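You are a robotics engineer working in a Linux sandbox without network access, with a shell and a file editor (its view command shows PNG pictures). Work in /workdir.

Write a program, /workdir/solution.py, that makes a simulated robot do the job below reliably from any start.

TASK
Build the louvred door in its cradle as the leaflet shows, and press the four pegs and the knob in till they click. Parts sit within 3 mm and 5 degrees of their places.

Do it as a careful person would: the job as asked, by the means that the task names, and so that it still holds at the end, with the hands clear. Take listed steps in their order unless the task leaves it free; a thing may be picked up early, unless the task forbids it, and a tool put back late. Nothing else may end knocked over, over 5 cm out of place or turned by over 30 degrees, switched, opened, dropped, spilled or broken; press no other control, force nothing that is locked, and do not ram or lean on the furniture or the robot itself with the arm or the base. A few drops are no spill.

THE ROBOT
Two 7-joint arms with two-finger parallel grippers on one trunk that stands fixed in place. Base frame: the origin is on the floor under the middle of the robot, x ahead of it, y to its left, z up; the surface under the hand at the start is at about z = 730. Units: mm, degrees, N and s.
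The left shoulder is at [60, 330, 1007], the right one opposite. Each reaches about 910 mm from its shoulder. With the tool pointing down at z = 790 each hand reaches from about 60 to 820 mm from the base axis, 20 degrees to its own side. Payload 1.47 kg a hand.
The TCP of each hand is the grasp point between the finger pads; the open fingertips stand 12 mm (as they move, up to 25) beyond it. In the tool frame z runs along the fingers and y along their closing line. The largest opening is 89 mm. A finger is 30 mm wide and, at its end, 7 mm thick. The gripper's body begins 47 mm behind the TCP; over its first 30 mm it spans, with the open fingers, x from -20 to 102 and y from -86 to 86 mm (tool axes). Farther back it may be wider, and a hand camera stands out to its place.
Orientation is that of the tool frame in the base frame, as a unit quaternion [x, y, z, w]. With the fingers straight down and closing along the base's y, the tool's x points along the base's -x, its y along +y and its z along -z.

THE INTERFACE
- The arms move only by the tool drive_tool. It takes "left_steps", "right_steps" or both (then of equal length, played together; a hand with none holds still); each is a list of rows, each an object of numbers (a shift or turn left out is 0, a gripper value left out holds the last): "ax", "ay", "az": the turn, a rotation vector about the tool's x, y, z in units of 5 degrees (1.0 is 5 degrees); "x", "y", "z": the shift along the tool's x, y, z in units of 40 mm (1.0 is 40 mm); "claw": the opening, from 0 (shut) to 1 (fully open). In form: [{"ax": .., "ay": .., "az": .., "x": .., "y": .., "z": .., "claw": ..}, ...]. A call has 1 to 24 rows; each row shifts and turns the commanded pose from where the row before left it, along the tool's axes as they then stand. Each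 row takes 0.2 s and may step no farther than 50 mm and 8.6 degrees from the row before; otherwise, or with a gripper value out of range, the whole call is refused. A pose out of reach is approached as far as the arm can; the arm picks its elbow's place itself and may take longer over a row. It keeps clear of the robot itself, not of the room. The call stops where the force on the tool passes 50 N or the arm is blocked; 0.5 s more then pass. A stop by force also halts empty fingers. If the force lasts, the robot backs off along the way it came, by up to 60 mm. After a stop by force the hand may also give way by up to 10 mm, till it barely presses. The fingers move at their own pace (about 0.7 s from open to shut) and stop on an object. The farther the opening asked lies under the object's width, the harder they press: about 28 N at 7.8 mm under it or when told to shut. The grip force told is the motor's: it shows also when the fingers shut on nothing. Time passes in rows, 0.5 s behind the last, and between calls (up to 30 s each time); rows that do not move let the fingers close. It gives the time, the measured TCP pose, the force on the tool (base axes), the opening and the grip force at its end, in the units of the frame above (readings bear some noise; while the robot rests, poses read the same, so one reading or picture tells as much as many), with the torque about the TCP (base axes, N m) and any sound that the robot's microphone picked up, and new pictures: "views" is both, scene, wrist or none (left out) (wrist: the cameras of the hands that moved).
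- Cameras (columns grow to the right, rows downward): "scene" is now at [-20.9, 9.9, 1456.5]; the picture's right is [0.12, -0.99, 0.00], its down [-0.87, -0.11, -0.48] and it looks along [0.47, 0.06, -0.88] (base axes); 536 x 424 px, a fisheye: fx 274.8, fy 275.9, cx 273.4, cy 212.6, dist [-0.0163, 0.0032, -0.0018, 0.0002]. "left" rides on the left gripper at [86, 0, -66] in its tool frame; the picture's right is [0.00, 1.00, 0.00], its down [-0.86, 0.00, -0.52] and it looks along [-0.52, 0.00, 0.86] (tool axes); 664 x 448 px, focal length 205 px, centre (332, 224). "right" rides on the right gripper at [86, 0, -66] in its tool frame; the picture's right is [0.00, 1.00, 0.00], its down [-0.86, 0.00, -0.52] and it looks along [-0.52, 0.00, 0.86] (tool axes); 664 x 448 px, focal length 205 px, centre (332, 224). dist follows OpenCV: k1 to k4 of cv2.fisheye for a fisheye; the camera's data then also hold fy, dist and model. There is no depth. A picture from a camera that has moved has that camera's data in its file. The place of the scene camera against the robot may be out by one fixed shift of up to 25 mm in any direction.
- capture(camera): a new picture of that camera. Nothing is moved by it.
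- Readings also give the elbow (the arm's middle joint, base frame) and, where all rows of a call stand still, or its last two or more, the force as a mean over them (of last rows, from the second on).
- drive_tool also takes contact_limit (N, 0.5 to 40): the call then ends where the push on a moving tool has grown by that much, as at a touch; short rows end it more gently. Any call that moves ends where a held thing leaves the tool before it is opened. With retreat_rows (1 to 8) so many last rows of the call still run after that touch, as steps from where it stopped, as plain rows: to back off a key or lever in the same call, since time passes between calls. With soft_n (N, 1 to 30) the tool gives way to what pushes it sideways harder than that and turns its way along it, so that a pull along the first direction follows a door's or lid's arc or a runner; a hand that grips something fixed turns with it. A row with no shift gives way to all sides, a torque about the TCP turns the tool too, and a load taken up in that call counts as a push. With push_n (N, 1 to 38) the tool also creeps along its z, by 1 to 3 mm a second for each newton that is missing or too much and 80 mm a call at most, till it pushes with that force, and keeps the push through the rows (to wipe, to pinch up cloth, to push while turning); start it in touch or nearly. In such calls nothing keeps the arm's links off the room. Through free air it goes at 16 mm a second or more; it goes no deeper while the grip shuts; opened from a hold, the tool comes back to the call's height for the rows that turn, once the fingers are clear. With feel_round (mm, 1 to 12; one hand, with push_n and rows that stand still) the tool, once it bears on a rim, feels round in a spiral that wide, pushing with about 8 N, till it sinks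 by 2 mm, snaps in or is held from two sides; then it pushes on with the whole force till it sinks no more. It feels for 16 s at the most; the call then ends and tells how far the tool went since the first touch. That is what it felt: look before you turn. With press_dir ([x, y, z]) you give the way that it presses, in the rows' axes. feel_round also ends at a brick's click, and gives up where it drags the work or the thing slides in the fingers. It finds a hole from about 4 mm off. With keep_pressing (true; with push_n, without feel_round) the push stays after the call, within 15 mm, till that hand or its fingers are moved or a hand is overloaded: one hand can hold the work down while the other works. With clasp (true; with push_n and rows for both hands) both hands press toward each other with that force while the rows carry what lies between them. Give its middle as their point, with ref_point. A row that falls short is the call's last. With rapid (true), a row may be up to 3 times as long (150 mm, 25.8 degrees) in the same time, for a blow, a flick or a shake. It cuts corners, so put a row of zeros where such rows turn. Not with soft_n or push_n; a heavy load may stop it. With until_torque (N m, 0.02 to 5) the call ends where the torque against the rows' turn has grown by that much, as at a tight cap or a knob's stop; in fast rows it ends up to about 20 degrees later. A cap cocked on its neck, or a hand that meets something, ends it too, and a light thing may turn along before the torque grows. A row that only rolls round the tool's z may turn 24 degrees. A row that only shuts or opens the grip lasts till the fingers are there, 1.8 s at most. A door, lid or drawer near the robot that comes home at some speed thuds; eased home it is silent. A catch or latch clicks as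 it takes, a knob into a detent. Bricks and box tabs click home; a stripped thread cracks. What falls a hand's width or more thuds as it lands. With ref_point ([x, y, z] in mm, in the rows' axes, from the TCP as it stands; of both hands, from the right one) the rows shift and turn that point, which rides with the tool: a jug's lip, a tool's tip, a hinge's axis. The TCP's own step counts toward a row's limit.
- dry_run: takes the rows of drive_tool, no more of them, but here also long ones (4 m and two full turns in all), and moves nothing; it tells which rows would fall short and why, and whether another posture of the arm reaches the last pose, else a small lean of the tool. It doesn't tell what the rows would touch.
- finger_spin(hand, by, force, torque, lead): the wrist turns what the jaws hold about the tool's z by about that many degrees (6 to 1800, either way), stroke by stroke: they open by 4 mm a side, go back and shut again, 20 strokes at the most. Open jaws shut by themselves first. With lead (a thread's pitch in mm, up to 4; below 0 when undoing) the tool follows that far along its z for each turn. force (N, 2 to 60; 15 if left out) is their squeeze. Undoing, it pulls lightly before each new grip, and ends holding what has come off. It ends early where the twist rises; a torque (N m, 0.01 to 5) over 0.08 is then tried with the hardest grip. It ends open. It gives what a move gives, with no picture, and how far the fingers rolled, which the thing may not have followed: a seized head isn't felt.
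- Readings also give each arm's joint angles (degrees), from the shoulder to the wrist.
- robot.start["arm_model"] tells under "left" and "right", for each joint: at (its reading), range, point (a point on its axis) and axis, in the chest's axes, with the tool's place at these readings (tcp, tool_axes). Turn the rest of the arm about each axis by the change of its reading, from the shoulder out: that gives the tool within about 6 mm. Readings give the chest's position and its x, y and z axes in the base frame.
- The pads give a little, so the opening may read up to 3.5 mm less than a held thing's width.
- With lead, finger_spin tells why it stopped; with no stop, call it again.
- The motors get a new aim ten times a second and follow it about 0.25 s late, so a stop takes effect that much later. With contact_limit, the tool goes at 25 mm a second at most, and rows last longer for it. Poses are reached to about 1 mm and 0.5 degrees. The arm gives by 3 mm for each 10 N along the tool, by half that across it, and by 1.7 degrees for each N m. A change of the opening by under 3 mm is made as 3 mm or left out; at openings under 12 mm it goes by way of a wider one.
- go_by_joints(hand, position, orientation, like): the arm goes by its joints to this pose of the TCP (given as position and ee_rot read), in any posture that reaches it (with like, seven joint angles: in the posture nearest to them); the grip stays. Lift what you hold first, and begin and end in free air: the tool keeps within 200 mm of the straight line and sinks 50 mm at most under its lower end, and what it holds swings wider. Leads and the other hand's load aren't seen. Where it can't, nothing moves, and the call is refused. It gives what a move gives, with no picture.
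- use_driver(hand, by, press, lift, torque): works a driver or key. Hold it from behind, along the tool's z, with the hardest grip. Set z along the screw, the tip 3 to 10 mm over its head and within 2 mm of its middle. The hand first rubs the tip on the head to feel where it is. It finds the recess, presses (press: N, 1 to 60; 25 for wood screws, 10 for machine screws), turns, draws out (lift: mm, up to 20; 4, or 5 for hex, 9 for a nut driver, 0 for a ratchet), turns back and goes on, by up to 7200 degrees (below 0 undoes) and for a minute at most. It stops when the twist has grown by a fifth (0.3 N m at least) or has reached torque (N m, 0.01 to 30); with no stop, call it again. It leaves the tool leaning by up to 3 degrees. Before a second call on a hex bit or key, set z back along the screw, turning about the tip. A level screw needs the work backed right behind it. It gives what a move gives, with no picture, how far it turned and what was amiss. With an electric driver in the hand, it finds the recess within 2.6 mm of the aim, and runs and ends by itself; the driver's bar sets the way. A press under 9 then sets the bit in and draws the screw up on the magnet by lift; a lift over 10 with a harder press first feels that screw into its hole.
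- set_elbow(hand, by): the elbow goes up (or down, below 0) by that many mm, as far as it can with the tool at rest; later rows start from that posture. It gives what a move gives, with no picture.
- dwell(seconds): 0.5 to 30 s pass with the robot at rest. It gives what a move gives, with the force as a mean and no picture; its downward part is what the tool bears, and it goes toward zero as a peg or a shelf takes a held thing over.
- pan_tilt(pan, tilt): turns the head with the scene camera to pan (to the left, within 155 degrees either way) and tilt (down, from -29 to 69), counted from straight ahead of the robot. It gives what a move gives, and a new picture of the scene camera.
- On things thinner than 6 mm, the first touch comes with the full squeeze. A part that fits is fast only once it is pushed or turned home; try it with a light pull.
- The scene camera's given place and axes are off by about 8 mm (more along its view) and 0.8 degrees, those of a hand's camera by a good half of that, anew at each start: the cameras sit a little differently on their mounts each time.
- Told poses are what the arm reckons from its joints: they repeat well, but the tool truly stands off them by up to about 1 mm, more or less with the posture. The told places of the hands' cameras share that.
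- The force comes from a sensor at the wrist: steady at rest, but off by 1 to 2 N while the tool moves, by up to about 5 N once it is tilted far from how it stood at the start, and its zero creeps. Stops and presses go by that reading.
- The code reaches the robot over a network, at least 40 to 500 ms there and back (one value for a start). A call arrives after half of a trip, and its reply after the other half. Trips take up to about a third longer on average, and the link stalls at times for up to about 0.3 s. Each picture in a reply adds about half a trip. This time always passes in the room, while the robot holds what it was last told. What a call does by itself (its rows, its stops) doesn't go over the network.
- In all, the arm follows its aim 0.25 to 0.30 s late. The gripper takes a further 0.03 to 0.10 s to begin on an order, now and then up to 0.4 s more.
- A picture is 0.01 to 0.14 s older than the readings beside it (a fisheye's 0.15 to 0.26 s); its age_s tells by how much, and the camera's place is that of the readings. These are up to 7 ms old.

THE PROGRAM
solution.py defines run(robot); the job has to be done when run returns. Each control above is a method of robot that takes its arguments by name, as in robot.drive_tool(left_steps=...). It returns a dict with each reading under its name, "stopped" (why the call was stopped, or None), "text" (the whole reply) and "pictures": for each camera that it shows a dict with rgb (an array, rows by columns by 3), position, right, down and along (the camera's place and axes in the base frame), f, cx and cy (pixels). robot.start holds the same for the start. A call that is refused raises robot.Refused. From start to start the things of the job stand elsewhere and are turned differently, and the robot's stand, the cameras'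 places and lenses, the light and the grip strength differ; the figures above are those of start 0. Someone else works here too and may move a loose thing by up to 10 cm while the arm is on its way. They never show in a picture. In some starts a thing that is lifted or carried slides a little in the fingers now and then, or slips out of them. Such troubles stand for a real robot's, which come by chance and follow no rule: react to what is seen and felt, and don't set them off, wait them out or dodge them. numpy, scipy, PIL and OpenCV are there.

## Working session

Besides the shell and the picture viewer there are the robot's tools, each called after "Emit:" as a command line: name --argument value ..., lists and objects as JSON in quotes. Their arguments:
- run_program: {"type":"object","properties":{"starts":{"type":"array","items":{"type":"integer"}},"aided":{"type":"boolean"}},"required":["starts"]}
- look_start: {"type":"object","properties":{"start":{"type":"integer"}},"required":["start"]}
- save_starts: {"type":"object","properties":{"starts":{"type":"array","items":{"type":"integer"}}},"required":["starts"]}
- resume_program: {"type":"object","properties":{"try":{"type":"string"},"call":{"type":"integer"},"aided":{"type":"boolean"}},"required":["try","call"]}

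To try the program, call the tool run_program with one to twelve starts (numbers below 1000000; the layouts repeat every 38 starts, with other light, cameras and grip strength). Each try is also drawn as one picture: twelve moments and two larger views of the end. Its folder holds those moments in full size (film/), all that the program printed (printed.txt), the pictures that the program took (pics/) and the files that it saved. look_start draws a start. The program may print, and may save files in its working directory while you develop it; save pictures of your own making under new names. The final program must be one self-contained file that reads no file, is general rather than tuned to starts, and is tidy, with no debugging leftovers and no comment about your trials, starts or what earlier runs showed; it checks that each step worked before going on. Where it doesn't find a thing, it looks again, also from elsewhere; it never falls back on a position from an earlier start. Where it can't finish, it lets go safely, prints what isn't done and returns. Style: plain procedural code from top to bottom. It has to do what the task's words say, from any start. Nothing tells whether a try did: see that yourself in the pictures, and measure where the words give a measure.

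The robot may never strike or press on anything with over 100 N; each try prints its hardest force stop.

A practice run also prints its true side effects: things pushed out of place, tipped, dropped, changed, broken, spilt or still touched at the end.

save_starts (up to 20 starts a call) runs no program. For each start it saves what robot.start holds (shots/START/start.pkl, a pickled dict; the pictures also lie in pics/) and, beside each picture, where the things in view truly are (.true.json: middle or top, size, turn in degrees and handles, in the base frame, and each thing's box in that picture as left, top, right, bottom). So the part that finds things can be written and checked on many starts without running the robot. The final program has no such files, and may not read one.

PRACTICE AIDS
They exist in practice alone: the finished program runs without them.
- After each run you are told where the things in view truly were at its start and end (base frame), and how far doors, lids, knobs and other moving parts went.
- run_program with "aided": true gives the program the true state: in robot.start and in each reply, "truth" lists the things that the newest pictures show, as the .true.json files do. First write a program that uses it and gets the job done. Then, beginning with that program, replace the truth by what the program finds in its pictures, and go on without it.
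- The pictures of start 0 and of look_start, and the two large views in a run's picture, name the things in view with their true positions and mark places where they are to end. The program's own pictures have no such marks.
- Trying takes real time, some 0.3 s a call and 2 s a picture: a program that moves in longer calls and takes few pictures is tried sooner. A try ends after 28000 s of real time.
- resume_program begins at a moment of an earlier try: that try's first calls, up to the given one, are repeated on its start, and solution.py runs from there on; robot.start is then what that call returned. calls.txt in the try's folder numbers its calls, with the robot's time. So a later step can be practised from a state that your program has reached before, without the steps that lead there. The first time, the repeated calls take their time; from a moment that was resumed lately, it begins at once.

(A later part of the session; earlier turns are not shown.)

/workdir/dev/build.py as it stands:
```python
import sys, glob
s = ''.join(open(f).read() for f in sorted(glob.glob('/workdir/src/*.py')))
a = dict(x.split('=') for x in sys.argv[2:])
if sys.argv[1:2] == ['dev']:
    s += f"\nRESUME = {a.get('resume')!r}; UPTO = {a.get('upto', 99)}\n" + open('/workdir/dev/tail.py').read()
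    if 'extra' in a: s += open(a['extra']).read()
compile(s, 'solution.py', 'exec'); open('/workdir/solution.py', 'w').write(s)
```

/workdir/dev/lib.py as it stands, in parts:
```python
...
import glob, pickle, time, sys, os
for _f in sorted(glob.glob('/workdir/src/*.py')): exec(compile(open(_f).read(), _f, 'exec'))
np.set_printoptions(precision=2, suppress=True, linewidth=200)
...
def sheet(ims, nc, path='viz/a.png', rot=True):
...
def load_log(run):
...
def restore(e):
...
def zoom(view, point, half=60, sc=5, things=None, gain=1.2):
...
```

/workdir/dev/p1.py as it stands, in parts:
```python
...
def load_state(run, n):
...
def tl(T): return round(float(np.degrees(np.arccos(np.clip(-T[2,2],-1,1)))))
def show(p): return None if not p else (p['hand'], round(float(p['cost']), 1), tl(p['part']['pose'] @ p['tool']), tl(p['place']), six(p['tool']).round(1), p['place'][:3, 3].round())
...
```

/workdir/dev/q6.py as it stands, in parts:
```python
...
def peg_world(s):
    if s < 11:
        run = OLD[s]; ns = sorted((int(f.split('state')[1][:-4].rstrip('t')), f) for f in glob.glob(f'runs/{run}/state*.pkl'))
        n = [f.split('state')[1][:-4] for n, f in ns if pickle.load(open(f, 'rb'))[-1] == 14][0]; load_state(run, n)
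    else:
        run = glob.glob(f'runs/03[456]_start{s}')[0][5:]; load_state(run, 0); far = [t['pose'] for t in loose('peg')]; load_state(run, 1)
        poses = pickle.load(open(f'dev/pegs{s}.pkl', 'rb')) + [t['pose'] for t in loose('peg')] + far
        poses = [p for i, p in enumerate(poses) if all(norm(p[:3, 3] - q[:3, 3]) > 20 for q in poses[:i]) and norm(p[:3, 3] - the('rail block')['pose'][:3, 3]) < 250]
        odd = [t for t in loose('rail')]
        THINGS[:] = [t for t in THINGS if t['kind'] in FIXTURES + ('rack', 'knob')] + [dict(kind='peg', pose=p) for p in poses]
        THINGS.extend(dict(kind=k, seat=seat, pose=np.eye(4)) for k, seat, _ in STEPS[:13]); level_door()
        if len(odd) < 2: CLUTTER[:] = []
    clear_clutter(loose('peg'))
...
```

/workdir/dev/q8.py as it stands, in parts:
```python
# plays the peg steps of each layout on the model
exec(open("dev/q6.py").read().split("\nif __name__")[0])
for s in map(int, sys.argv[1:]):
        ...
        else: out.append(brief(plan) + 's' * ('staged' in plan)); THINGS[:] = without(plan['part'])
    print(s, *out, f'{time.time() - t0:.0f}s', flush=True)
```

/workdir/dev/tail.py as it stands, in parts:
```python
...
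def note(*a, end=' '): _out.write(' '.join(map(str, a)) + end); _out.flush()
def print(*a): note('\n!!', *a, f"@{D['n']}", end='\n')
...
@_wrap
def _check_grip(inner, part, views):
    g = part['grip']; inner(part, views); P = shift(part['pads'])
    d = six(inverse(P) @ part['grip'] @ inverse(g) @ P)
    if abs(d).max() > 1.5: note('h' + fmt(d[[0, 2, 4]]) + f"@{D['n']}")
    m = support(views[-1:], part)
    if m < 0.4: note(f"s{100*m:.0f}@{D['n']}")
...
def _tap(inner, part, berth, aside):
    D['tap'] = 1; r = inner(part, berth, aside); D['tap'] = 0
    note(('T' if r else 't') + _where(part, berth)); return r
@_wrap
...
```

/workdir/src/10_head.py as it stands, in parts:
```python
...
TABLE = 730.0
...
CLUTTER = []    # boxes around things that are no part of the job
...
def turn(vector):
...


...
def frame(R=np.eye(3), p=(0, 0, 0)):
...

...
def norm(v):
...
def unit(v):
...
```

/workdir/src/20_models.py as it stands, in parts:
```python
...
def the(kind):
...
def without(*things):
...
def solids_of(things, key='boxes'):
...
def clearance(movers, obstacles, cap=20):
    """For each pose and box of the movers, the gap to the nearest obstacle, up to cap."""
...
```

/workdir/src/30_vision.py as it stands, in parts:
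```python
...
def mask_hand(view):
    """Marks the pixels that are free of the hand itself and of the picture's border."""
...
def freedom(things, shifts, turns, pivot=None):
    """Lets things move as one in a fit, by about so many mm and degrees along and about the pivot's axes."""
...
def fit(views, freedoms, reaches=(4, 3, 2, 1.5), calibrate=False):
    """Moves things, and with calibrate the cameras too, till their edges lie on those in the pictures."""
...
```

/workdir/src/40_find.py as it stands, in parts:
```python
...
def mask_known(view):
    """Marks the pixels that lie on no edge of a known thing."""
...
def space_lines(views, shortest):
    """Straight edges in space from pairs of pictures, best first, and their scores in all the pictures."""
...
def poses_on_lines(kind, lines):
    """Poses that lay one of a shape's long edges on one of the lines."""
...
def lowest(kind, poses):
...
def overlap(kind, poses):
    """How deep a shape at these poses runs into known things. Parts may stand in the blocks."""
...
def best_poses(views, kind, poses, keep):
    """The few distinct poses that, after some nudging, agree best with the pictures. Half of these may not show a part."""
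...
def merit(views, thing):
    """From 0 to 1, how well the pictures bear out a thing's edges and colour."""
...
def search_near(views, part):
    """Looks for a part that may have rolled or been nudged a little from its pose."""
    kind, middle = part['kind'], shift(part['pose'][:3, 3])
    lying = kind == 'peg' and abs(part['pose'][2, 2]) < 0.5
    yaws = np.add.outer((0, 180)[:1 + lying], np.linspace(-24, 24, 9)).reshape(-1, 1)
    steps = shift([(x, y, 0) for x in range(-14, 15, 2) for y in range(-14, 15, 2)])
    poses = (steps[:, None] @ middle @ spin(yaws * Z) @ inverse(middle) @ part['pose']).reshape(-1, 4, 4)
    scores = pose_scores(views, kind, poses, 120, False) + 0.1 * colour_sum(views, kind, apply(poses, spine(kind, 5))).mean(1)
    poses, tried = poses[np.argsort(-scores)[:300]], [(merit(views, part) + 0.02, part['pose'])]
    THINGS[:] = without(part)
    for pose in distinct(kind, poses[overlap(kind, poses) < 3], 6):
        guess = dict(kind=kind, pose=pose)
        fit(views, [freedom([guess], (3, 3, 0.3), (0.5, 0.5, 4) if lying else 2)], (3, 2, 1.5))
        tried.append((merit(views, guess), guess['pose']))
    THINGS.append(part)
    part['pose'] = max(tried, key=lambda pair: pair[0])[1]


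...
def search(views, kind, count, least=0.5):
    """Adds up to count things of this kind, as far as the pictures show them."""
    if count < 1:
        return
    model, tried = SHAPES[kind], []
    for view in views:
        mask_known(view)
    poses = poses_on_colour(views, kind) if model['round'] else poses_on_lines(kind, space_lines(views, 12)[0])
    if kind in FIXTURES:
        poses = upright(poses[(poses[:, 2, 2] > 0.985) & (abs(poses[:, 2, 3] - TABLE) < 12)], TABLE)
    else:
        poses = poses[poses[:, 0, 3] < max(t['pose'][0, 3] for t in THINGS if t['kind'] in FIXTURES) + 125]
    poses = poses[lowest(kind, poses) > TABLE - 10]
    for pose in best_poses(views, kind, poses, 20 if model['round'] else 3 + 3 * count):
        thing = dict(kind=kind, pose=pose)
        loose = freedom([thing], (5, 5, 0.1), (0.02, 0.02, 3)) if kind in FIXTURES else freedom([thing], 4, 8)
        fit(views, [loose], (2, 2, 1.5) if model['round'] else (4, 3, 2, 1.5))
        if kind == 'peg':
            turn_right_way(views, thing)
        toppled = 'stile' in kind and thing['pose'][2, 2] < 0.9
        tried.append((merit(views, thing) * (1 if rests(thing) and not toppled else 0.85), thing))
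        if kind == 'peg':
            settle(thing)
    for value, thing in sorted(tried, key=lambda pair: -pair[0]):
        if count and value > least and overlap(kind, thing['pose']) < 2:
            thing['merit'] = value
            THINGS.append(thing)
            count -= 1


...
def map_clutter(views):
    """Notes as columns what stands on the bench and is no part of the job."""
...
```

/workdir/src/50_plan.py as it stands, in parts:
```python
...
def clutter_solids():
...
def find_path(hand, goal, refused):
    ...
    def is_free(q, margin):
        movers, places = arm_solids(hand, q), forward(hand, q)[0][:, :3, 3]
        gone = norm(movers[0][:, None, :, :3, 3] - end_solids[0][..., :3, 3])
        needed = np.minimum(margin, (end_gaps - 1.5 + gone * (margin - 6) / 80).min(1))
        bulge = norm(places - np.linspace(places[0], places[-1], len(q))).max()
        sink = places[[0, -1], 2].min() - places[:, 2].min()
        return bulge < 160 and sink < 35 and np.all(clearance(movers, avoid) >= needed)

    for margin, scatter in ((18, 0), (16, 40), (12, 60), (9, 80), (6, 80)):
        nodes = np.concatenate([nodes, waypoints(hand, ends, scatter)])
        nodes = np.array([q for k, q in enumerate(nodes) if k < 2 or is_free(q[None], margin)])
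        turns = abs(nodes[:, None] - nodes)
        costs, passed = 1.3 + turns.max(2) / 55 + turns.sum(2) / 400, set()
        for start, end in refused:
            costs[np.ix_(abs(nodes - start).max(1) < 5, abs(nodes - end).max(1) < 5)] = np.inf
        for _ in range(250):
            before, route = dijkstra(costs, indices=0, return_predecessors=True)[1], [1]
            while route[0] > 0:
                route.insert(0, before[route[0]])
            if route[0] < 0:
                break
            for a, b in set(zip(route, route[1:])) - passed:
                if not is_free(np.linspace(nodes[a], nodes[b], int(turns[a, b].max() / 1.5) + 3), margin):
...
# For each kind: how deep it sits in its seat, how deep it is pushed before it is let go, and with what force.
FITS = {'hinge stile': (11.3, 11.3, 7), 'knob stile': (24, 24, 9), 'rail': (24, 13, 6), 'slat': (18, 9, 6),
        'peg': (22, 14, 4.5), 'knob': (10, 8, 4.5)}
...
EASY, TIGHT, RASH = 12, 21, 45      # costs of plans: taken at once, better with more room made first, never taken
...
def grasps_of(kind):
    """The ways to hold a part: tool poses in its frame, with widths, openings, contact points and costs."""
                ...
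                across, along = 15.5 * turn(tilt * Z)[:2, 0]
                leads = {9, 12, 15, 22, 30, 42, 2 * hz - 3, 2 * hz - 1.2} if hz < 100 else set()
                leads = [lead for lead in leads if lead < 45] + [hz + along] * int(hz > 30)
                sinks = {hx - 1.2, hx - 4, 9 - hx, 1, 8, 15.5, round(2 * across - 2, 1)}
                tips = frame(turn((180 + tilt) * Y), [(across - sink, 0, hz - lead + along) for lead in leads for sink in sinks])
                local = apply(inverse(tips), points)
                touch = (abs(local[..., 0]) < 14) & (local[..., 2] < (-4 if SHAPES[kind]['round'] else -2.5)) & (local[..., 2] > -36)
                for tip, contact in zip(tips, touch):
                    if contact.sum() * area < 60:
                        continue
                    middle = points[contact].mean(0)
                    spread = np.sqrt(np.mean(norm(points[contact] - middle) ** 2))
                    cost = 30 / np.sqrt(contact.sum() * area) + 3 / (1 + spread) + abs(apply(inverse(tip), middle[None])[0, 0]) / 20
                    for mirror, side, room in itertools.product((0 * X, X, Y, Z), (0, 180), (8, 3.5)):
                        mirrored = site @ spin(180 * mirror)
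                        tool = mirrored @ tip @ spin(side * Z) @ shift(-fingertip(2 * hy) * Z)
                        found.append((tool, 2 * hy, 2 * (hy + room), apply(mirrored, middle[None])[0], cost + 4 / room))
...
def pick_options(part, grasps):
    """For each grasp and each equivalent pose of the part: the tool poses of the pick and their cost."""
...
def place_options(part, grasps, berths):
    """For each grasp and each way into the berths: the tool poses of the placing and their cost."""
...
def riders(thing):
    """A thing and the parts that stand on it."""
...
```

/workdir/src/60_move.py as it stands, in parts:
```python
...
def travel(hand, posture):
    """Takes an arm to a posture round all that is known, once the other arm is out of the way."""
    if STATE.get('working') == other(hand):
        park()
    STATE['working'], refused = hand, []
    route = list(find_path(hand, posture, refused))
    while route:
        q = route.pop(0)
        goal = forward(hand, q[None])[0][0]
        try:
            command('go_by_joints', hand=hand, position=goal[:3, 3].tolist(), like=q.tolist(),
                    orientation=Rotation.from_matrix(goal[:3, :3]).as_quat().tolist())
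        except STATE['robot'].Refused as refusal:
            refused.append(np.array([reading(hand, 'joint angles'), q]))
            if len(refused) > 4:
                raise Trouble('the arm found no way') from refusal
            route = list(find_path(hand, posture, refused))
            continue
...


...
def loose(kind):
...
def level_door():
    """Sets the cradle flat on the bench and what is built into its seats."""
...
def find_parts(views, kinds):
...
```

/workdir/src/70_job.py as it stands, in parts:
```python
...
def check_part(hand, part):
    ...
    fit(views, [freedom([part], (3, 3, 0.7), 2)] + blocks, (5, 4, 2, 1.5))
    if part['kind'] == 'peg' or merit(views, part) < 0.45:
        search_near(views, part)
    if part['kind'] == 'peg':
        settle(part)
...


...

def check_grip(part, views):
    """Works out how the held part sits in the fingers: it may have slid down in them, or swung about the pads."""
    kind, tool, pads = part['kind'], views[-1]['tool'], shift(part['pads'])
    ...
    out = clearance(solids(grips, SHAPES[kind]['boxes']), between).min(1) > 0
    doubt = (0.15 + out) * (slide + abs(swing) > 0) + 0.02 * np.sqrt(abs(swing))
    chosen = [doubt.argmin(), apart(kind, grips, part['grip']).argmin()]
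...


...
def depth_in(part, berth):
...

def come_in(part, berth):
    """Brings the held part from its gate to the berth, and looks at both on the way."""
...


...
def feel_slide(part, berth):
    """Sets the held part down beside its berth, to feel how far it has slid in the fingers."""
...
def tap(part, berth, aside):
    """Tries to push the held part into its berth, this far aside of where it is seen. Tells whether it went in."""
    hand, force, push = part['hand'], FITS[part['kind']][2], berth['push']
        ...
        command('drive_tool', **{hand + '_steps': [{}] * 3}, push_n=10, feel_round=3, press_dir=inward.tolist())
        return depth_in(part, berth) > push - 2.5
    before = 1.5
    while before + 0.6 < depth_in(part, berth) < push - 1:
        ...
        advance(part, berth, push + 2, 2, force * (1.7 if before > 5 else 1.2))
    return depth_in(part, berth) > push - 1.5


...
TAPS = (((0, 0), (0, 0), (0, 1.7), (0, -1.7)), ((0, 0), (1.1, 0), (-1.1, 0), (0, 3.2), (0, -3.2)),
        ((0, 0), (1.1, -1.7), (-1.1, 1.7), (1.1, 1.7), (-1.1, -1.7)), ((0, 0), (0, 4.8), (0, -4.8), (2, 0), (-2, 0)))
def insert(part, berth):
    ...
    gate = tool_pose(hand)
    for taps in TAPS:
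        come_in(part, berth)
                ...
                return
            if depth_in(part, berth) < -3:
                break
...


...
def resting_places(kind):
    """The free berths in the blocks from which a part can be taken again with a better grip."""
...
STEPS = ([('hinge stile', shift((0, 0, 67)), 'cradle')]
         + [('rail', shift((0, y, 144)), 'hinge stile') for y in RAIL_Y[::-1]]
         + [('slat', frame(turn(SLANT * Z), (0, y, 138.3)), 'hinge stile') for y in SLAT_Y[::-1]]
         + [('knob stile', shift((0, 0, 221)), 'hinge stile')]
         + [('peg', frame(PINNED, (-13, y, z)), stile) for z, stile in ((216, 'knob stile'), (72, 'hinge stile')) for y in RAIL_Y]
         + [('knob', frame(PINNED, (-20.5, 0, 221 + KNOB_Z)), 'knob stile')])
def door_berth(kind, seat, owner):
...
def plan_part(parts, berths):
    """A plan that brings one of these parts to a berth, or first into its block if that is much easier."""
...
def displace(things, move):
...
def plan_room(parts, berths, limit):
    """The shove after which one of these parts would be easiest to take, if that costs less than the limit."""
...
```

```bash
cd /workdir; cat > dev/ed.py <<'EOF'
import glob
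FILES = sorted(glob.glob('/workdir/src/*.py'))
def rep(old, new, files=FILES):
    hits = [f for f in files if old in open(f).read()]
    if len(hits) != 1 or open(hits[0]).read().count(old) != 1: print('!! NO UNIQUE MATCH', len(hits), old[:70]); return
    s = open(hits[0]).read(); open(hits[0], 'w').write(s.replace(old, new))
def span(start, end, new, files=FILES):
    hits = [f for f in files if start in open(f).read()]
    if len(hits) != 1: print('!! NO UNIQUE MATCH', len(hits), start[:70]); return
    s = open(hits[0]).read(); a = s.index(start); b = s.index(end, a) if end else len(s); open(hits[0], 'w').write(s[:a] + new + s[b:])
TAIL = ['/workdir/dev/tail.py']
EOF
python - <<'EOF'
exec(open('dev/ed.py').read())
rep("merit(views, part) < 0.45:\n        search_near","merit(views, part) < 0.33:\n        search_near")
rep("if len(refused) > 4:","if len(refused) > 8:")
rep("def check_grip(part, views):","def check_grip(part, views, wary=1):")
rep("doubt = (0.15 + out) *","doubt = (0.15 * wary + out) *")
rep("def come_in(part, berth):","def come_in(part, berth, wary):")
rep("        check_grip(part, views)\n        check_owner","        check_grip(part, views, wary)\n        check_owner")
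rep("this far aside of where it is seen. Tells whether it went in.","this far aside of where it is seen. Tells how far it stopped short.")
rep("        return depth_in(part, berth) > push - 2.5\n","        return push - 1 - depth_in(part, berth)\n")
rep("    return depth_in(part, berth) > push - 1.5\n","    return push - depth_in(part, berth)\n")
span("    for taps in TAPS:","            if depth_in(part, berth) < -3:","""    for number, taps in enumerate(TAPS):
        come_in(part, berth, 3 if number == 1 else 1)
        if kind == 'slat' and number:
            feel_slide(part, berth)
        for aside in taps[:1] if 'stile' in kind else taps:
            if tap(part, berth, aside) < (4.5 if number and kind == 'peg' else 1.5):
                return
""")
rep("[(merit(views, part) + 0.02, part['pose'])]","[(merit(views, part) + (0.02 if kind == 'peg' else 0.15), part['pose'])]")
rep("(9, 80), (6, 80)):","(9, 80), (6, 80))[len(refused) > 1:]:")
rep("abs(nodes - start).max(1) < 5, abs(nodes - end).max(1) < 5","abs(nodes - start).max(1) < 15, abs(nodes - end).max(1) < 15")
rep("def _check_grip(inner, part, views):\n    g = part['grip']; inner(part, views)","def _check_grip(inner, part, views, wary=1):\n    g = part['grip']; inner(part, views, wary)", TAIL)
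rep("note(('T' if r else 't') + _where","note(('T' if r < 1.5 else 't') + _where", TAIL)
EOF
cat > dev/q11.py <<'EOF'
exec(open('dev/p1.py').read().split("if __name__")[0])
ims = []
for s, P in ((19, (504, -229, 810)), (18, (378, -308, 764))):
    run = f'034_start{s}'; L = [e for e in load_log(run) if e['tag'] == 'survey']; views = [restore(L[k]) for k in (2, 6, 7, 9)]; load_state(run, 0)
    ims += [zoom(v, np.array(P, float), 72, 2, [], 1.2) for v in views]
sheet(ims, 4)
EOF
python dev/q11.py && echo ok
```

```text
ok
```

View /workdir/viz/a.png

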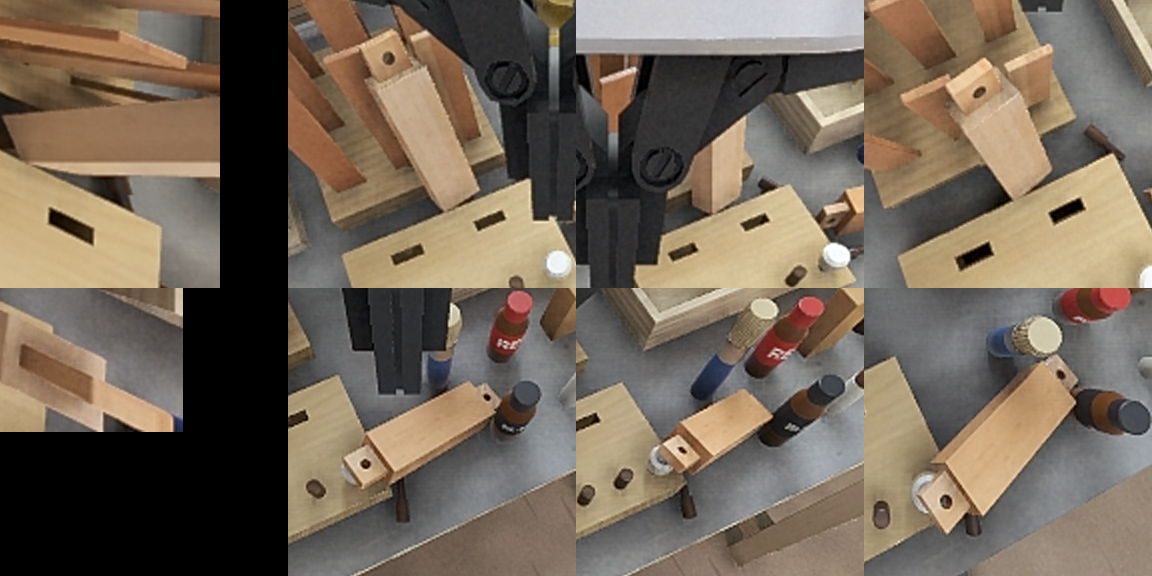

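```bash
cd /workdir; cat > dev/q12.py <<'EOF'
exec(open('dev/p1.py').read().split("if __name__")[0])
for s, P in ((19, (504, -229, 810)), (18, (378, -308, 764))):
    run = f'034_start{s}'; views = [restore(e) for e in load_log(run) if e['tag'] == 'survey']; load_state(run, 0); P = np.array(P, float)
    for v in views: mask_hand(v); mask_known(v)
    lines = space_lines(views, 12)[0]; poses = poses_on_lines('rail', lines); poses = poses[lowest('rail', poses) > TABLE - 10]
    d = norm(poses[:, :3, 3] - P); near = poses[d < 12]; print(s, len(lines), len(poses), 'near', len(near), d.min().round(1), 'overlap', np.sort(overlap('rail', near))[:3] if len(near) else '')
    best = best_poses(views, 'rail', poses, 30); out = []
    for k, pose in enumerate(best):
        if norm(pose[:3, 3] - P) < 25:
            t = dict(kind='rail', pose=pose); fit(views, [freedom([t], 4, 8)], (4, 3, 2, 1.5)); a = merit(views, t); fit(views, [freedom([t], 4, 8)], (6, 4, 3, 2, 1.5))
            out.append(f"{k}:{norm(pose[:3, 3] - P):.0f}>{norm(t['pose'][:3, 3] - P):.1f} m{100*a:.0f}>{100*merit(views, t):.0f} o{overlap('rail', t['pose']):.1f}")
    print(*out[:8], sep=' | ')
EOF
python dev/q12.py
```

```text
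19 1149 17816 near 94 0.1 overlap [-0. -0. -0.]
0:2>0.9 m76>76 o4.4 | 1:5>0.9 m76>76 o4.4
18 1084 16878 near 68 0.5 overlap [-0. -0. -0.]
0:1>1.0 m79>79 o1.6 | 1:6>1.0 m79>79 o1.6 | 23:6>1.0 m79>79 o1.6
```

```bash
cd /workdir; python - <<'EOF'
exec(open('dev/ed.py').read())
rep("overlap(kind, thing['pose']) < 2:","overlap(kind, thing['pose']) < (2 if value < 0.6 else 5):")
EOF
cat > dev/q13.py <<'EOF'
# plays the rail steps on the model
exec(open("dev/q6.py").read().split("\nif __name__")[0])
for s in map(int, sys.argv[1:]):
    run = glob.glob(f'runs/03[456]_start{s}')[0][5:]; views = [restore(e) for e in load_log(run) if e['tag'] == 'survey']; load_state(run, 0); out = []; t0 = time.time()
    for v in views: mask_hand(v)
    if len(loose('rail')) < 2: find_parts(views, ['rail']); map_clutter(views)
    the('hinge stile')['seat'] = STEPS[0][1]; level_door(); k = 1
    while loose('rail') and len(out) < 7:
        berths = [door_berth(*STEPS[k])]; parts = sorted(loose('rail'), key=lambda t: t['pose'][:3, 3] @ (0.2, -1, -3)); plan = plan_part(parts, berths); cost = plan['cost'] if plan else np.inf
        room = cost > TIGHT and plan_room(parts, berths, cost if cost < RASH else np.inf)
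        if room:
            thing, move, hand, q, tool = room; out.append(f"{cost:.0f}:{thing['kind'][:6]}{move[:2].round().astype(int).tolist()}{hand[0]}".replace(' ', ''))
            displace(riders(thing), move); thing['shoved'] = thing.get('shoved', []) + [unit(move)]
        elif cost > RASH: out.append('FAIL'); break
        else:
            out.append(f"{cost:.0f}{plan['hand'][0]}w{plan['width']:.0f}t{tl(plan['pose'] @ plan['tool'])}>{tl(plan['place'])}" + 's' * ('staged' in plan))
            if 'staged' in plan: b = resting_places('rail')[0]; plan['part'].update(pose=b['owner']['pose'] @ b['pose'], stored=True)
            else: plan['part']['seat'] = STEPS[k][1]; level_door(); k += 1
    print(s, *out, f'{time.time() - t0:.0f}s', flush=True)
EOF
(python dev/q13.py 15 17 18 19 > /tmp/a.txt 2>&1 & python dev/q13.py 22 23 26 30 31 > /tmp/b.txt 2>&1; wait); cat /tmp/a.txt /tmp/b.txt | cut -c1-200 | tail -30
```

```text
15 5lw40t15>15 15lw10t52>45 9s
17 5lw40t15>15 50:slatb[26,2]r 12rw28t1>90 10s
18 5lw40t15>15 7rw40t24>45 12s
19 7rw40t23>45 8rw28t30>60s 5rw40t15>15 13s
22 5lw40t15>15 11lw40t15>75 6s
23 5lw40t15>15 30lw28t1>90 7s
26 6lw40t15>15 5rw40t15>15 4s
30 5lw40t15>15 12lw10t15>75 6s
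31 5lw40t15>15 12lw28t30>60 4s
```

```bash
cd /workdir; ls runs/033_start7/state*t.pkl; cat > dev/q14.py <<'EOF'
exec(open("dev/q6.py").read().split("\nif __name__")[0])
k = load_state(sys.argv[1], sys.argv[2]); kind = STEPS[k][0]; berths = [door_berth(*STEPS[k])]; parts = loose(kind)
for t in parts: print(t['pose'][:3, 3].round(), t['pose'][:3, :3].T.round(2).tolist(), 'gap', clearance(solids_of([t]), solids_of(without(t))).min().round(1))
plan = plan_part(parts, berths); print(show(plan), plan and 'staged' in plan)
room = plan_room(parts, berths, np.inf); print(room and (room[0]['kind'], room[1].round(), room[2]))
EOF
python dev/q14.py 033_start7 $(ls runs/033_start7/state*t.pkl | tail -1 | sed 's/.*state//; s/.pkl//')
```

```text
runs/033_start7/state479t.pkl
runs/033_start7/state517t.pkl
runs/033_start7/state554t.pkl
[ 555. -167.  764.] [[-0.08, 0.02, -1.0], [-0.09, 1.0, 0.02], [0.99, 0.09, -0.08]] gap -3.5
None None
('slat', array([ 0., 22.,  0.]), 'right')
```

```bash
cd /workdir; cat > dev/q9.py <<'EOF'
exec(open("dev/q6.py").read().split("\nif __name__")[0])
k = load_state('033_start7', '554t'); part = loose('slat')[0]; g = grasps_of('slat'); print(the('rail block')['pose'][:3, 3], the('slat block')['pose'][:3, 3], len(g['cost']), np.unique(g['width'], return_counts=True))
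picks, c = pick_options(part, g); ok = np.isfinite(c[:, 0]); print('picks', ok.sum(), len(resting_places('slat')))
C = list(CLUTTER); CLUTTER.clear(); print('no clutter', np.isfinite(pick_options(part, g)[1]).sum()); CLUTTER[:] = C
gap = clearance(clutter_solids(), solids_of([part]), 100); print([(np.array(CLUTTER[k][1]).round().astype(int).tolist(), int(gap[k])) for k in np.argsort(gap)[:4]])
if ok.any():
    gg = {a: b[ok] for a, b in g.items()}; places, pc = place_options(part, gg, resting_places('slat')); print('places', np.isfinite(pc).any(1).sum(), np.unique([tl(T) for T in picks[ok, 0, 1]]))
EOF
python dev/q9.py
```

```text
[ 455.14 -159.56  730.79] [ 651.57 -164.57  730.39] 5056 (array([ 6., 30.]), array([3712, 1344]))
picks 12 8
no clutter 12
[([524, -86, 759], 60), ([514, -86, 758], 61), ([474, -86, 747], 65), ([464, -86, 748], 66)]
places 12 [35 50 65 80]
```

```bash
cd /workdir; python - <<'EOF'
exec(open('dev/ed.py').read())
rep("if contact.sum() * area < 60:","if contact.sum() * area < 50:")
EOF
cat > dev/q9.py <<'EOF'
exec(open("dev/q6.py").read().split("\nif __name__")[0])
k = load_state('033_start7', '554t'); part = loose('slat')[0]; berths = [door_berth(*STEPS[k])]; p0 = part['pose']; c = the('cradle')['pose'][:3, 3]
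for pose in [p0] + [frame(turn(yaw * Z) @ turn(90 * Y), (x, y, 733)) for x, y, yaw in ((480, 20, 0), (480, 20, 80), (480, 20, 130), (620, -20, 10))] + [frame(turn(30 * Z) @ turn(90 * Y), (650, -165, 756.5))]:
    part['pose'] = pose; plan = plan_part([part], berths); print(pose[:3, 3].round(), clearance(solids_of([part]), solids_of(without(part))).min().round(), plan and (show(plan)[:4], 'staged' in plan))
EOF
python dev/q9.py; python dev/build.py dev
```

```text
[ 555. -167.  764.] -3.0 (('right', 13.4, 5, 90), True)
[480.  20. 733.] -6.0 None
[480.  20. 733.] -6.0 None
[480.  20. 733.] -6.0 (('left', 16.8, 0, 90), True)
[620. -20. 733.] -6.0 None
[ 650. -165.  756.] -0.0 (('right', 14.4, 0, 90), True)
```

Emit:
run_program --starts '[17,18,19,23,28,33]' --aided true

```text
start 17: the program ran to its end; ended at 1518 s after 745 calls; force stops 0; side effects: none; picture: runs/038_start17/film.png
truly, at the start (base frame, mm): hinge stile middle [476.0, 335.0, 763.0], turned -100.0 degrees; knob stile middle [409.0, 348.0, 763.0], turned -100.0 degrees; tenoned rail middle [490.0, -20.0, 820.0], turned -90.0 degrees; tenoned rail middle [535.0, -256.0, 744.0], turned 179.0 degrees; louvre slat middle [581.0, -31.0, 808.0], turned -86.0 degrees; louvre slat middle [585.0, -91.0, 808.0], turned -86.0 degrees; louvre slat middle [589.0, -151.0, 808.0], turned -86.0 degrees; louvre slat middle [651.0, -27.0, 808.0], turned -86.0 degrees; louvre slat middle [655.0, -86.0, 808.0], turned -86.0 degrees; louvre slat middle [659.0, -146.0, 808.0], turned -86.0 degrees; louvre slat middle [720.0, -22.0, 808.0], turned -86.0 degrees; louvre slat middle [725.0, -82.0, 808.0], turned -86.0 degrees; louvre slat middle [729.0, -142.0, 808.0], turned -86.0 degrees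; walnut peg middle [521.0, 32.0, 736.0], turned -171.0 degrees; walnut peg middle [382.0, 23.0, 736.0], turned -93.0 degrees; walnut peg middle [420.0, -60.0, 759.0], turned 90.0 degrees
truly, at the end (base frame, mm): hinge stile middle [595.0, 260.0, 797.0], turned -90.0 degrees; knob stile middle [410.0, 348.0, 763.0], turned -101.0 degrees; tenoned rail middle [595.0, 410.0, 874.0], turned -90.0 degrees; tenoned rail middle [595.0, 110.0, 874.0], turned 90.0 degrees; louvre slat middle [595.0, 372.0, 868.0], turned -55.0 degrees; louvre slat middle [595.0, 288.0, 868.0], turned -55.0 degrees; louvre slat middle [595.0, 232.0, 868.0], turned -55.0 degrees; louvre slat middle [595.0, 344.0, 868.0], turned -55.0 degrees; louvre slat middle [531.0, 325.0, 733.0], turned 1.0 degrees; louvre slat middle [595.0, 204.0, 868.0], turned -55.0 degrees; louvre slat middle [595.0, 316.0, 868.0], turned -55.0 degrees; louvre slat middle [595.0, 260.0, 868.0], turned -55.0 degrees; louvre slat middle [595.0, 176.0, 868.0], turned -55.0 degrees; walnut peg middle [521.0, 32.0, 736.0], turned -171.0 degrees; walnut peg middle [382.0, 23.0, 736.0], turned -93.0 degrees; walnut peg middle [420.0, -60.0, 759.0], turned 90.0 degrees

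start 18: the program ran to its end; ended at 1134 s after 638 calls; force stops 0; side effects: none; picture: runs/038_start18/film.png
truly, at the start (base frame, mm): hinge stile middle [429.0, 150.0, 763.0], turned -84.0 degrees; knob stile middle [361.0, 143.0, 763.0], turned -84.0 degrees; tenoned rail middle [440.0, -120.0, 820.0], turned -90.0 degrees; tenoned rail middle [378.0, -308.0, 764.0], turned -169.0 degrees; louvre slat middle [532.0, -94.0, 808.0], turned -88.0 degrees; louvre slat middle [535.0, -154.0, 808.0], turned -88.0 degrees; louvre slat middle [537.0, -214.0, 808.0], turned -88.0 degrees; louvre slat middle [602.0, -91.0, 808.0], turned -88.0 degrees; louvre slat middle [605.0, -151.0, 808.0], turned -88.0 degrees; louvre slat middle [607.0, -211.0, 808.0], turned -88.0 degrees; louvre slat middle [672.0, -88.0, 808.0], turned -88.0 degrees; louvre slat middle [675.0, -148.0, 808.0], turned -88.0 degrees; louvre slat middle [677.0, -208.0, 808.0], turned -88.0 degrees; walnut peg middle [338.0, -260.0, 736.0], turned -20.0 degrees; walnut peg middle [370.0, -122.0, 759.0], turned 90.0 degrees; walnut peg middle [370.0, -160.0, 759.0], turned 90.0 degrees
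truly, at the end (base frame, mm): hinge stile middle [545.0, 160.0, 797.0], turned -90.0 degrees; knob stile middle [545.0, 160.0, 951.0], turned -90.0 degrees; tenoned rail middle [546.0, 310.0, 874.0], turned -90.0 degrees; tenoned rail middle [545.0, 10.0, 874.0], turned 90.0 degrees; louvre slat middle [546.0, 272.0, 868.0], turned 125.0 degrees; louvre slat middle [545.0, 188.0, 868.0], turned -55.0 degrees; louvre slat middle [545.0, 104.0, 868.0], turned -55.0 degrees; louvre slat middle [546.0, 244.0, 868.0], turned -55.0 degrees; louvre slat middle [545.0, 160.0, 868.0], turned -55.0 degrees; louvre slat middle [545.0, 76.0, 868.0], turned -55.0 degrees; louvre slat middle [546.0, 216.0, 868.0], turned -55.0 degrees; louvre slat middle [545.0, 132.0, 868.0], turned -55.0 degrees; louvre slat middle [545.0, 48.0, 868.0], turned -55.0 degrees; walnut peg middle [533.0, 310.0, 802.0], turned 90.0 degrees; walnut peg middle [533.0, 310.0, 946.0], turned -90.0 degrees; walnut peg middle [532.0, 10.0, 802.0], turned -91.0 degrees

start 19: the program ran to its end; ended at 1233 s after 681 calls; force stops 0; side effects: none; picture: runs/038_start19/film.png
truly, at the start (base frame, mm): hinge stile middle [427.0, 182.0, 763.0], turned -87.0 degrees; knob stile middle [359.0, 178.0, 763.0], turned -87.0 degrees; tenoned rail middle [504.0, -229.0, 810.0], turned -76.0 degrees; tenoned rail middle [407.0, -399.0, 750.0], turned 30.0 degrees; louvre slat middle [533.0, -142.0, 808.0], turned -89.0 degrees; louvre slat middle [538.0, -201.0, 809.0], turned -89.0 degrees; louvre slat middle [534.0, -262.0, 808.0], turned -89.0 degrees; louvre slat middle [603.0, -141.0, 808.0], turned -89.0 degrees; louvre slat middle [604.0, -201.0, 808.0], turned -89.0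 degrees; louvre slat middle [605.0, -261.0, 808.0], turned -89.0 degrees; louvre slat middle [673.0, -140.0, 808.0], turned -89.0 degrees; louvre slat middle [674.0, -200.0, 808.0], turned -89.0 degrees; louvre slat middle [675.0, -260.0, 808.0], turned -89.0 degrees; walnut peg middle [476.0, -306.0, 736.0], turned -155.0 degrees; walnut peg middle [370.0, -172.0, 759.0], turned 90.0 degrees; walnut peg middle [377.0, -339.0, 736.0], turned -94.0 degrees
truly, at the end (base frame, mm): hinge stile middle [542.0, 108.0, 797.0], turned -90.0 degrees; knob stile middle [542.0, 108.0, 951.0], turned -90.0 degrees; tenoned rail middle [541.0, 259.0, 874.0], turned -90.0 degrees; tenoned rail middle [543.0, -42.0, 874.0], turned 90.0 degrees; louvre slat middle [541.0, 220.0, 868.0], turned -55.0 degrees; louvre slat middle [541.0, 136.0, 868.0], turned -55.0 degrees; louvre slat middle [542.0, 52.0, 868.0], turned -55.0 degrees; louvre slat middle [541.0, 192.0, 868.0], turned -55.0 degrees; louvre slat middle [542.0, 108.0, 868.0], turned -55.0 degrees; louvre slat middle [542.0, 24.0, 868.0], turned -55.0 degrees; louvre slat middle [541.0, 164.0, 868.0], turned -55.0 degrees; louvre slat middle [542.0, 80.0, 868.0], turned -55.0 degrees; louvre slat middle [542.0, -4.0, 868.0], turned -55.0 degrees; walnut peg middle [530.0, -42.0, 802.0], turned -90.0 degrees; walnut peg middle [530.0, -42.0, 946.0], turned -90.0 degrees; walnut peg middle [528.0, 258.0, 802.0], turned 91.0 degrees

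start 23: the program ran to its end; ended at 1468 s after 782 calls; force stops 0; side effects: none; picture: runs/038_start23/film.png
truly, at the start (base frame, mm): hinge stile middle [374.0, 175.0, 763.0], turned -100.0 degrees; knob stile middle [307.0, 187.0, 763.0], turned -100.0 degrees; tenoned rail middle [390.0, -120.0, 820.0], turned -90.0 degrees; tenoned rail middle [404.0, -290.0, 744.0], turned -79.0 degrees; louvre slat middle [480.0, -105.0, 808.0], turned -90.0 degrees; louvre slat middle [480.0, -165.0, 808.0], turned -90.0 degrees; louvre slat middle [480.0, -225.0, 808.0], turned -90.0 degrees; louvre slat middle [550.0, -105.0, 808.0], turned -90.0 degrees; louvre slat middle [550.0, -165.0, 808.0], turned -90.0 degrees; louvre slat middle [550.0, -225.0, 808.0], turned -90.0 degrees; louvre slat middle [620.0, -105.0, 808.0], turned -90.0 degrees; louvre slat middle [620.0, -165.0, 808.0], turned -90.0 degrees; louvre slat middle [620.0, -225.0, 808.0], turned -90.0 degrees; walnut peg middle [426.0, -77.0, 736.0], turned 77.0 degrees; walnut peg middle [273.0, -83.0, 736.0], turned -126.0 degrees; walnut peg middle [320.0, -160.0, 759.0], turned 90.0 degrees
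truly, at the end (base frame, mm): hinge stile middle [495.0, 160.0, 797.0], turned -90.0 degrees; knob stile middle [496.0, 160.0, 951.0], turned -90.0 degrees; tenoned rail middle [496.0, 310.0, 874.0], turned -90.0 degrees; tenoned rail middle [496.0, 10.0, 874.0], turned 90.0 degrees; louvre slat middle [495.0, 272.0, 868.0], turned -55.0 degrees; louvre slat middle [495.0, 188.0, 868.0], turned -55.0 degrees; louvre slat middle [495.0, 104.0, 868.0], turned -55.0 degrees; louvre slat middle [495.0, 244.0, 868.0], turned -55.0 degrees; louvre slat middle [495.0, 160.0, 868.0], turned -55.0 degrees; louvre slat middle [496.0, 76.0, 868.0], turned -55.0 degrees; louvre slat middle [495.0, 216.0, 868.0], turned -55.0 degrees; louvre slat middle [495.0, 132.0, 868.0], turned -55.0 degrees; louvre slat middle [496.0, 48.0, 868.0], turned -55.0 degrees; walnut peg middle [483.0, 310.0, 946.0], turned 90.0 degrees; walnut peg middle [483.0, 10.0, 946.0], turned 90.0 degrees; walnut peg middle [337.0, -266.0, 736.0], turned 113.0 degrees

start 28: the program ran to its end; ended at 1525 s after 863 calls; force stops 0; side effects: none; picture: runs/038_start28/film.png
truly, at the start (base frame, mm): hinge stile middle [419.0, 327.0, 763.0], turned -90.0 degrees; knob stile middle [351.0, 327.0, 763.0], turned -90.0 degrees; tenoned rail middle [440.0, 30.0, 820.0], turned -90.0 degrees; tenoned rail middle [440.0, -50.0, 820.0], turned -90.0 degrees; louvre slat middle [530.0, 45.0, 808.0], turned -90.0 degrees; louvre slat middle [530.0, -15.0, 808.0], turned -90.0 degrees; louvre slat middle [530.0, -75.0, 808.0], turned -90.0 degrees; louvre slat middle [600.0, 45.0, 808.0], turned -90.0 degrees; louvre slat middle [600.0, -15.0, 808.0], turned -90.0 degrees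; louvre slat middle [600.0, -75.0, 808.0], turned -90.0 degrees; louvre slat middle [670.0, 45.0, 808.0], turned -90.0 degrees; louvre slat middle [670.0, -15.0, 808.0], turned -90.0 degrees; louvre slat middle [670.0, -75.0, 808.0], turned -90.0 degrees; walnut peg middle [479.0, 20.0, 736.0], turned 78.0 degrees; walnut peg middle [334.0, 9.0, 736.0], turned -86.0 degrees; walnut peg middle [388.0, -128.0, 736.0], turned 140.0 degrees
truly, at the end (base frame, mm): hinge stile middle [546.0, 310.0, 797.0], turned -90.0 degrees; knob stile middle [546.0, 311.0, 951.0], turned -90.0 degrees; tenoned rail middle [546.0, 461.0, 874.0], turned -90.0 degrees; tenoned rail middle [546.0, 161.0, 874.0], turned -90.0 degrees; louvre slat middle [546.0, 423.0, 868.0], turned -55.0 degrees; louvre slat middle [546.0, 338.0, 868.0], turned -55.0 degrees; louvre slat middle [546.0, 254.0, 868.0], turned -55.0 degrees; louvre slat middle [546.0, 394.0, 868.0], turned -55.0 degrees; louvre slat middle [546.0, 310.0, 868.0], turned -55.0 degrees; louvre slat middle [546.0, 226.0, 868.0], turned -55.0 degrees; louvre slat middle [546.0, 367.0, 868.0], turned -55.0 degrees; louvre slat middle [546.0, 282.0, 868.0], turned -55.0 degrees; louvre slat middle [546.0, 198.0, 868.0], turned -55.0 degrees; walnut peg middle [533.0, 460.0, 802.0], turned 90.0 degrees; walnut peg middle [533.0, 160.0, 802.0], turned -90.0 degrees; walnut peg middle [533.0, 461.0, 946.0], turned 90.0 degrees

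start 33: the program ran to its end; ended at 1460 s after 814 calls; force stops 0; side effects: none; picture: runs/038_start33/film.png
truly, at the start (base frame, mm): hinge stile middle [372.0, 273.0, 763.0], turned -95.0 degrees; knob stile middle [304.0, 280.0, 763.0], turned -95.0 degrees; tenoned rail middle [390.0, -20.0, 820.0], turned -90.0 degrees; tenoned rail middle [390.0, -100.0, 820.0], turned -90.0 degrees; louvre slat middle [492.0, -10.0, 808.0], turned -91.0 degrees; louvre slat middle [491.0, -70.0, 808.0], turned -91.0 degrees; louvre slat middle [491.0, -130.0, 808.0], turned -91.0 degrees; louvre slat middle [562.0, -10.0, 808.0], turned -91.0 degrees; louvre slat middle [561.0, -70.0, 808.0], turned -91.0 degrees; louvre slat middle [561.0, -130.0, 808.0], turned -91.0 degrees; louvre slat middle [632.0, -11.0, 808.0], turned -91.0 degrees; louvre slat middle [631.0, -71.0, 808.0], turned -91.0 degrees; louvre slat middle [631.0, -131.0, 808.0], turned -91.0 degrees; walnut peg middle [320.0, 16.0, 759.0], turned 90.0 degrees; walnut peg middle [426.0, -34.0, 736.0], turned -94.0 degrees; walnut peg middle [405.0, -172.0, 736.0], turned -25.0 degrees
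truly, at the end (base frame, mm): hinge stile middle [495.0, 261.0, 797.0], turned -90.0 degrees; knob stile middle [495.0, 261.0, 951.0], turned -90.0 degrees; tenoned rail middle [495.0, 410.0, 874.0], turned -90.0 degrees; tenoned rail middle [495.0, 111.0, 874.0], turned -90.0 degrees; louvre slat middle [495.0, 372.0, 868.0], turned -55.0 degrees; louvre slat middle [495.0, 288.0, 868.0], turned -55.0 degrees; louvre slat middle [495.0, 204.0, 868.0], turned -55.0 degrees; louvre slat middle [495.0, 345.0, 868.0], turned -55.0 degrees; louvre slat middle [495.0, 260.0, 868.0], turned -55.0 degrees; louvre slat middle [495.0, 177.0, 868.0], turned -55.0 degrees; louvre slat middle [495.0, 317.0, 868.0], turned -55.0 degrees; louvre slat middle [495.0, 232.0, 868.0], turned -55.0 degrees; louvre slat middle [495.0, 148.0, 868.0], turned -55.0 degrees; walnut peg middle [483.0, 111.0, 946.0], turned 90.0 degrees; walnut peg middle [482.0, 411.0, 946.0], turned -91.0 degrees; walnut peg middle [416.0, -149.0, 736.0], turned -114.0 degrees
```

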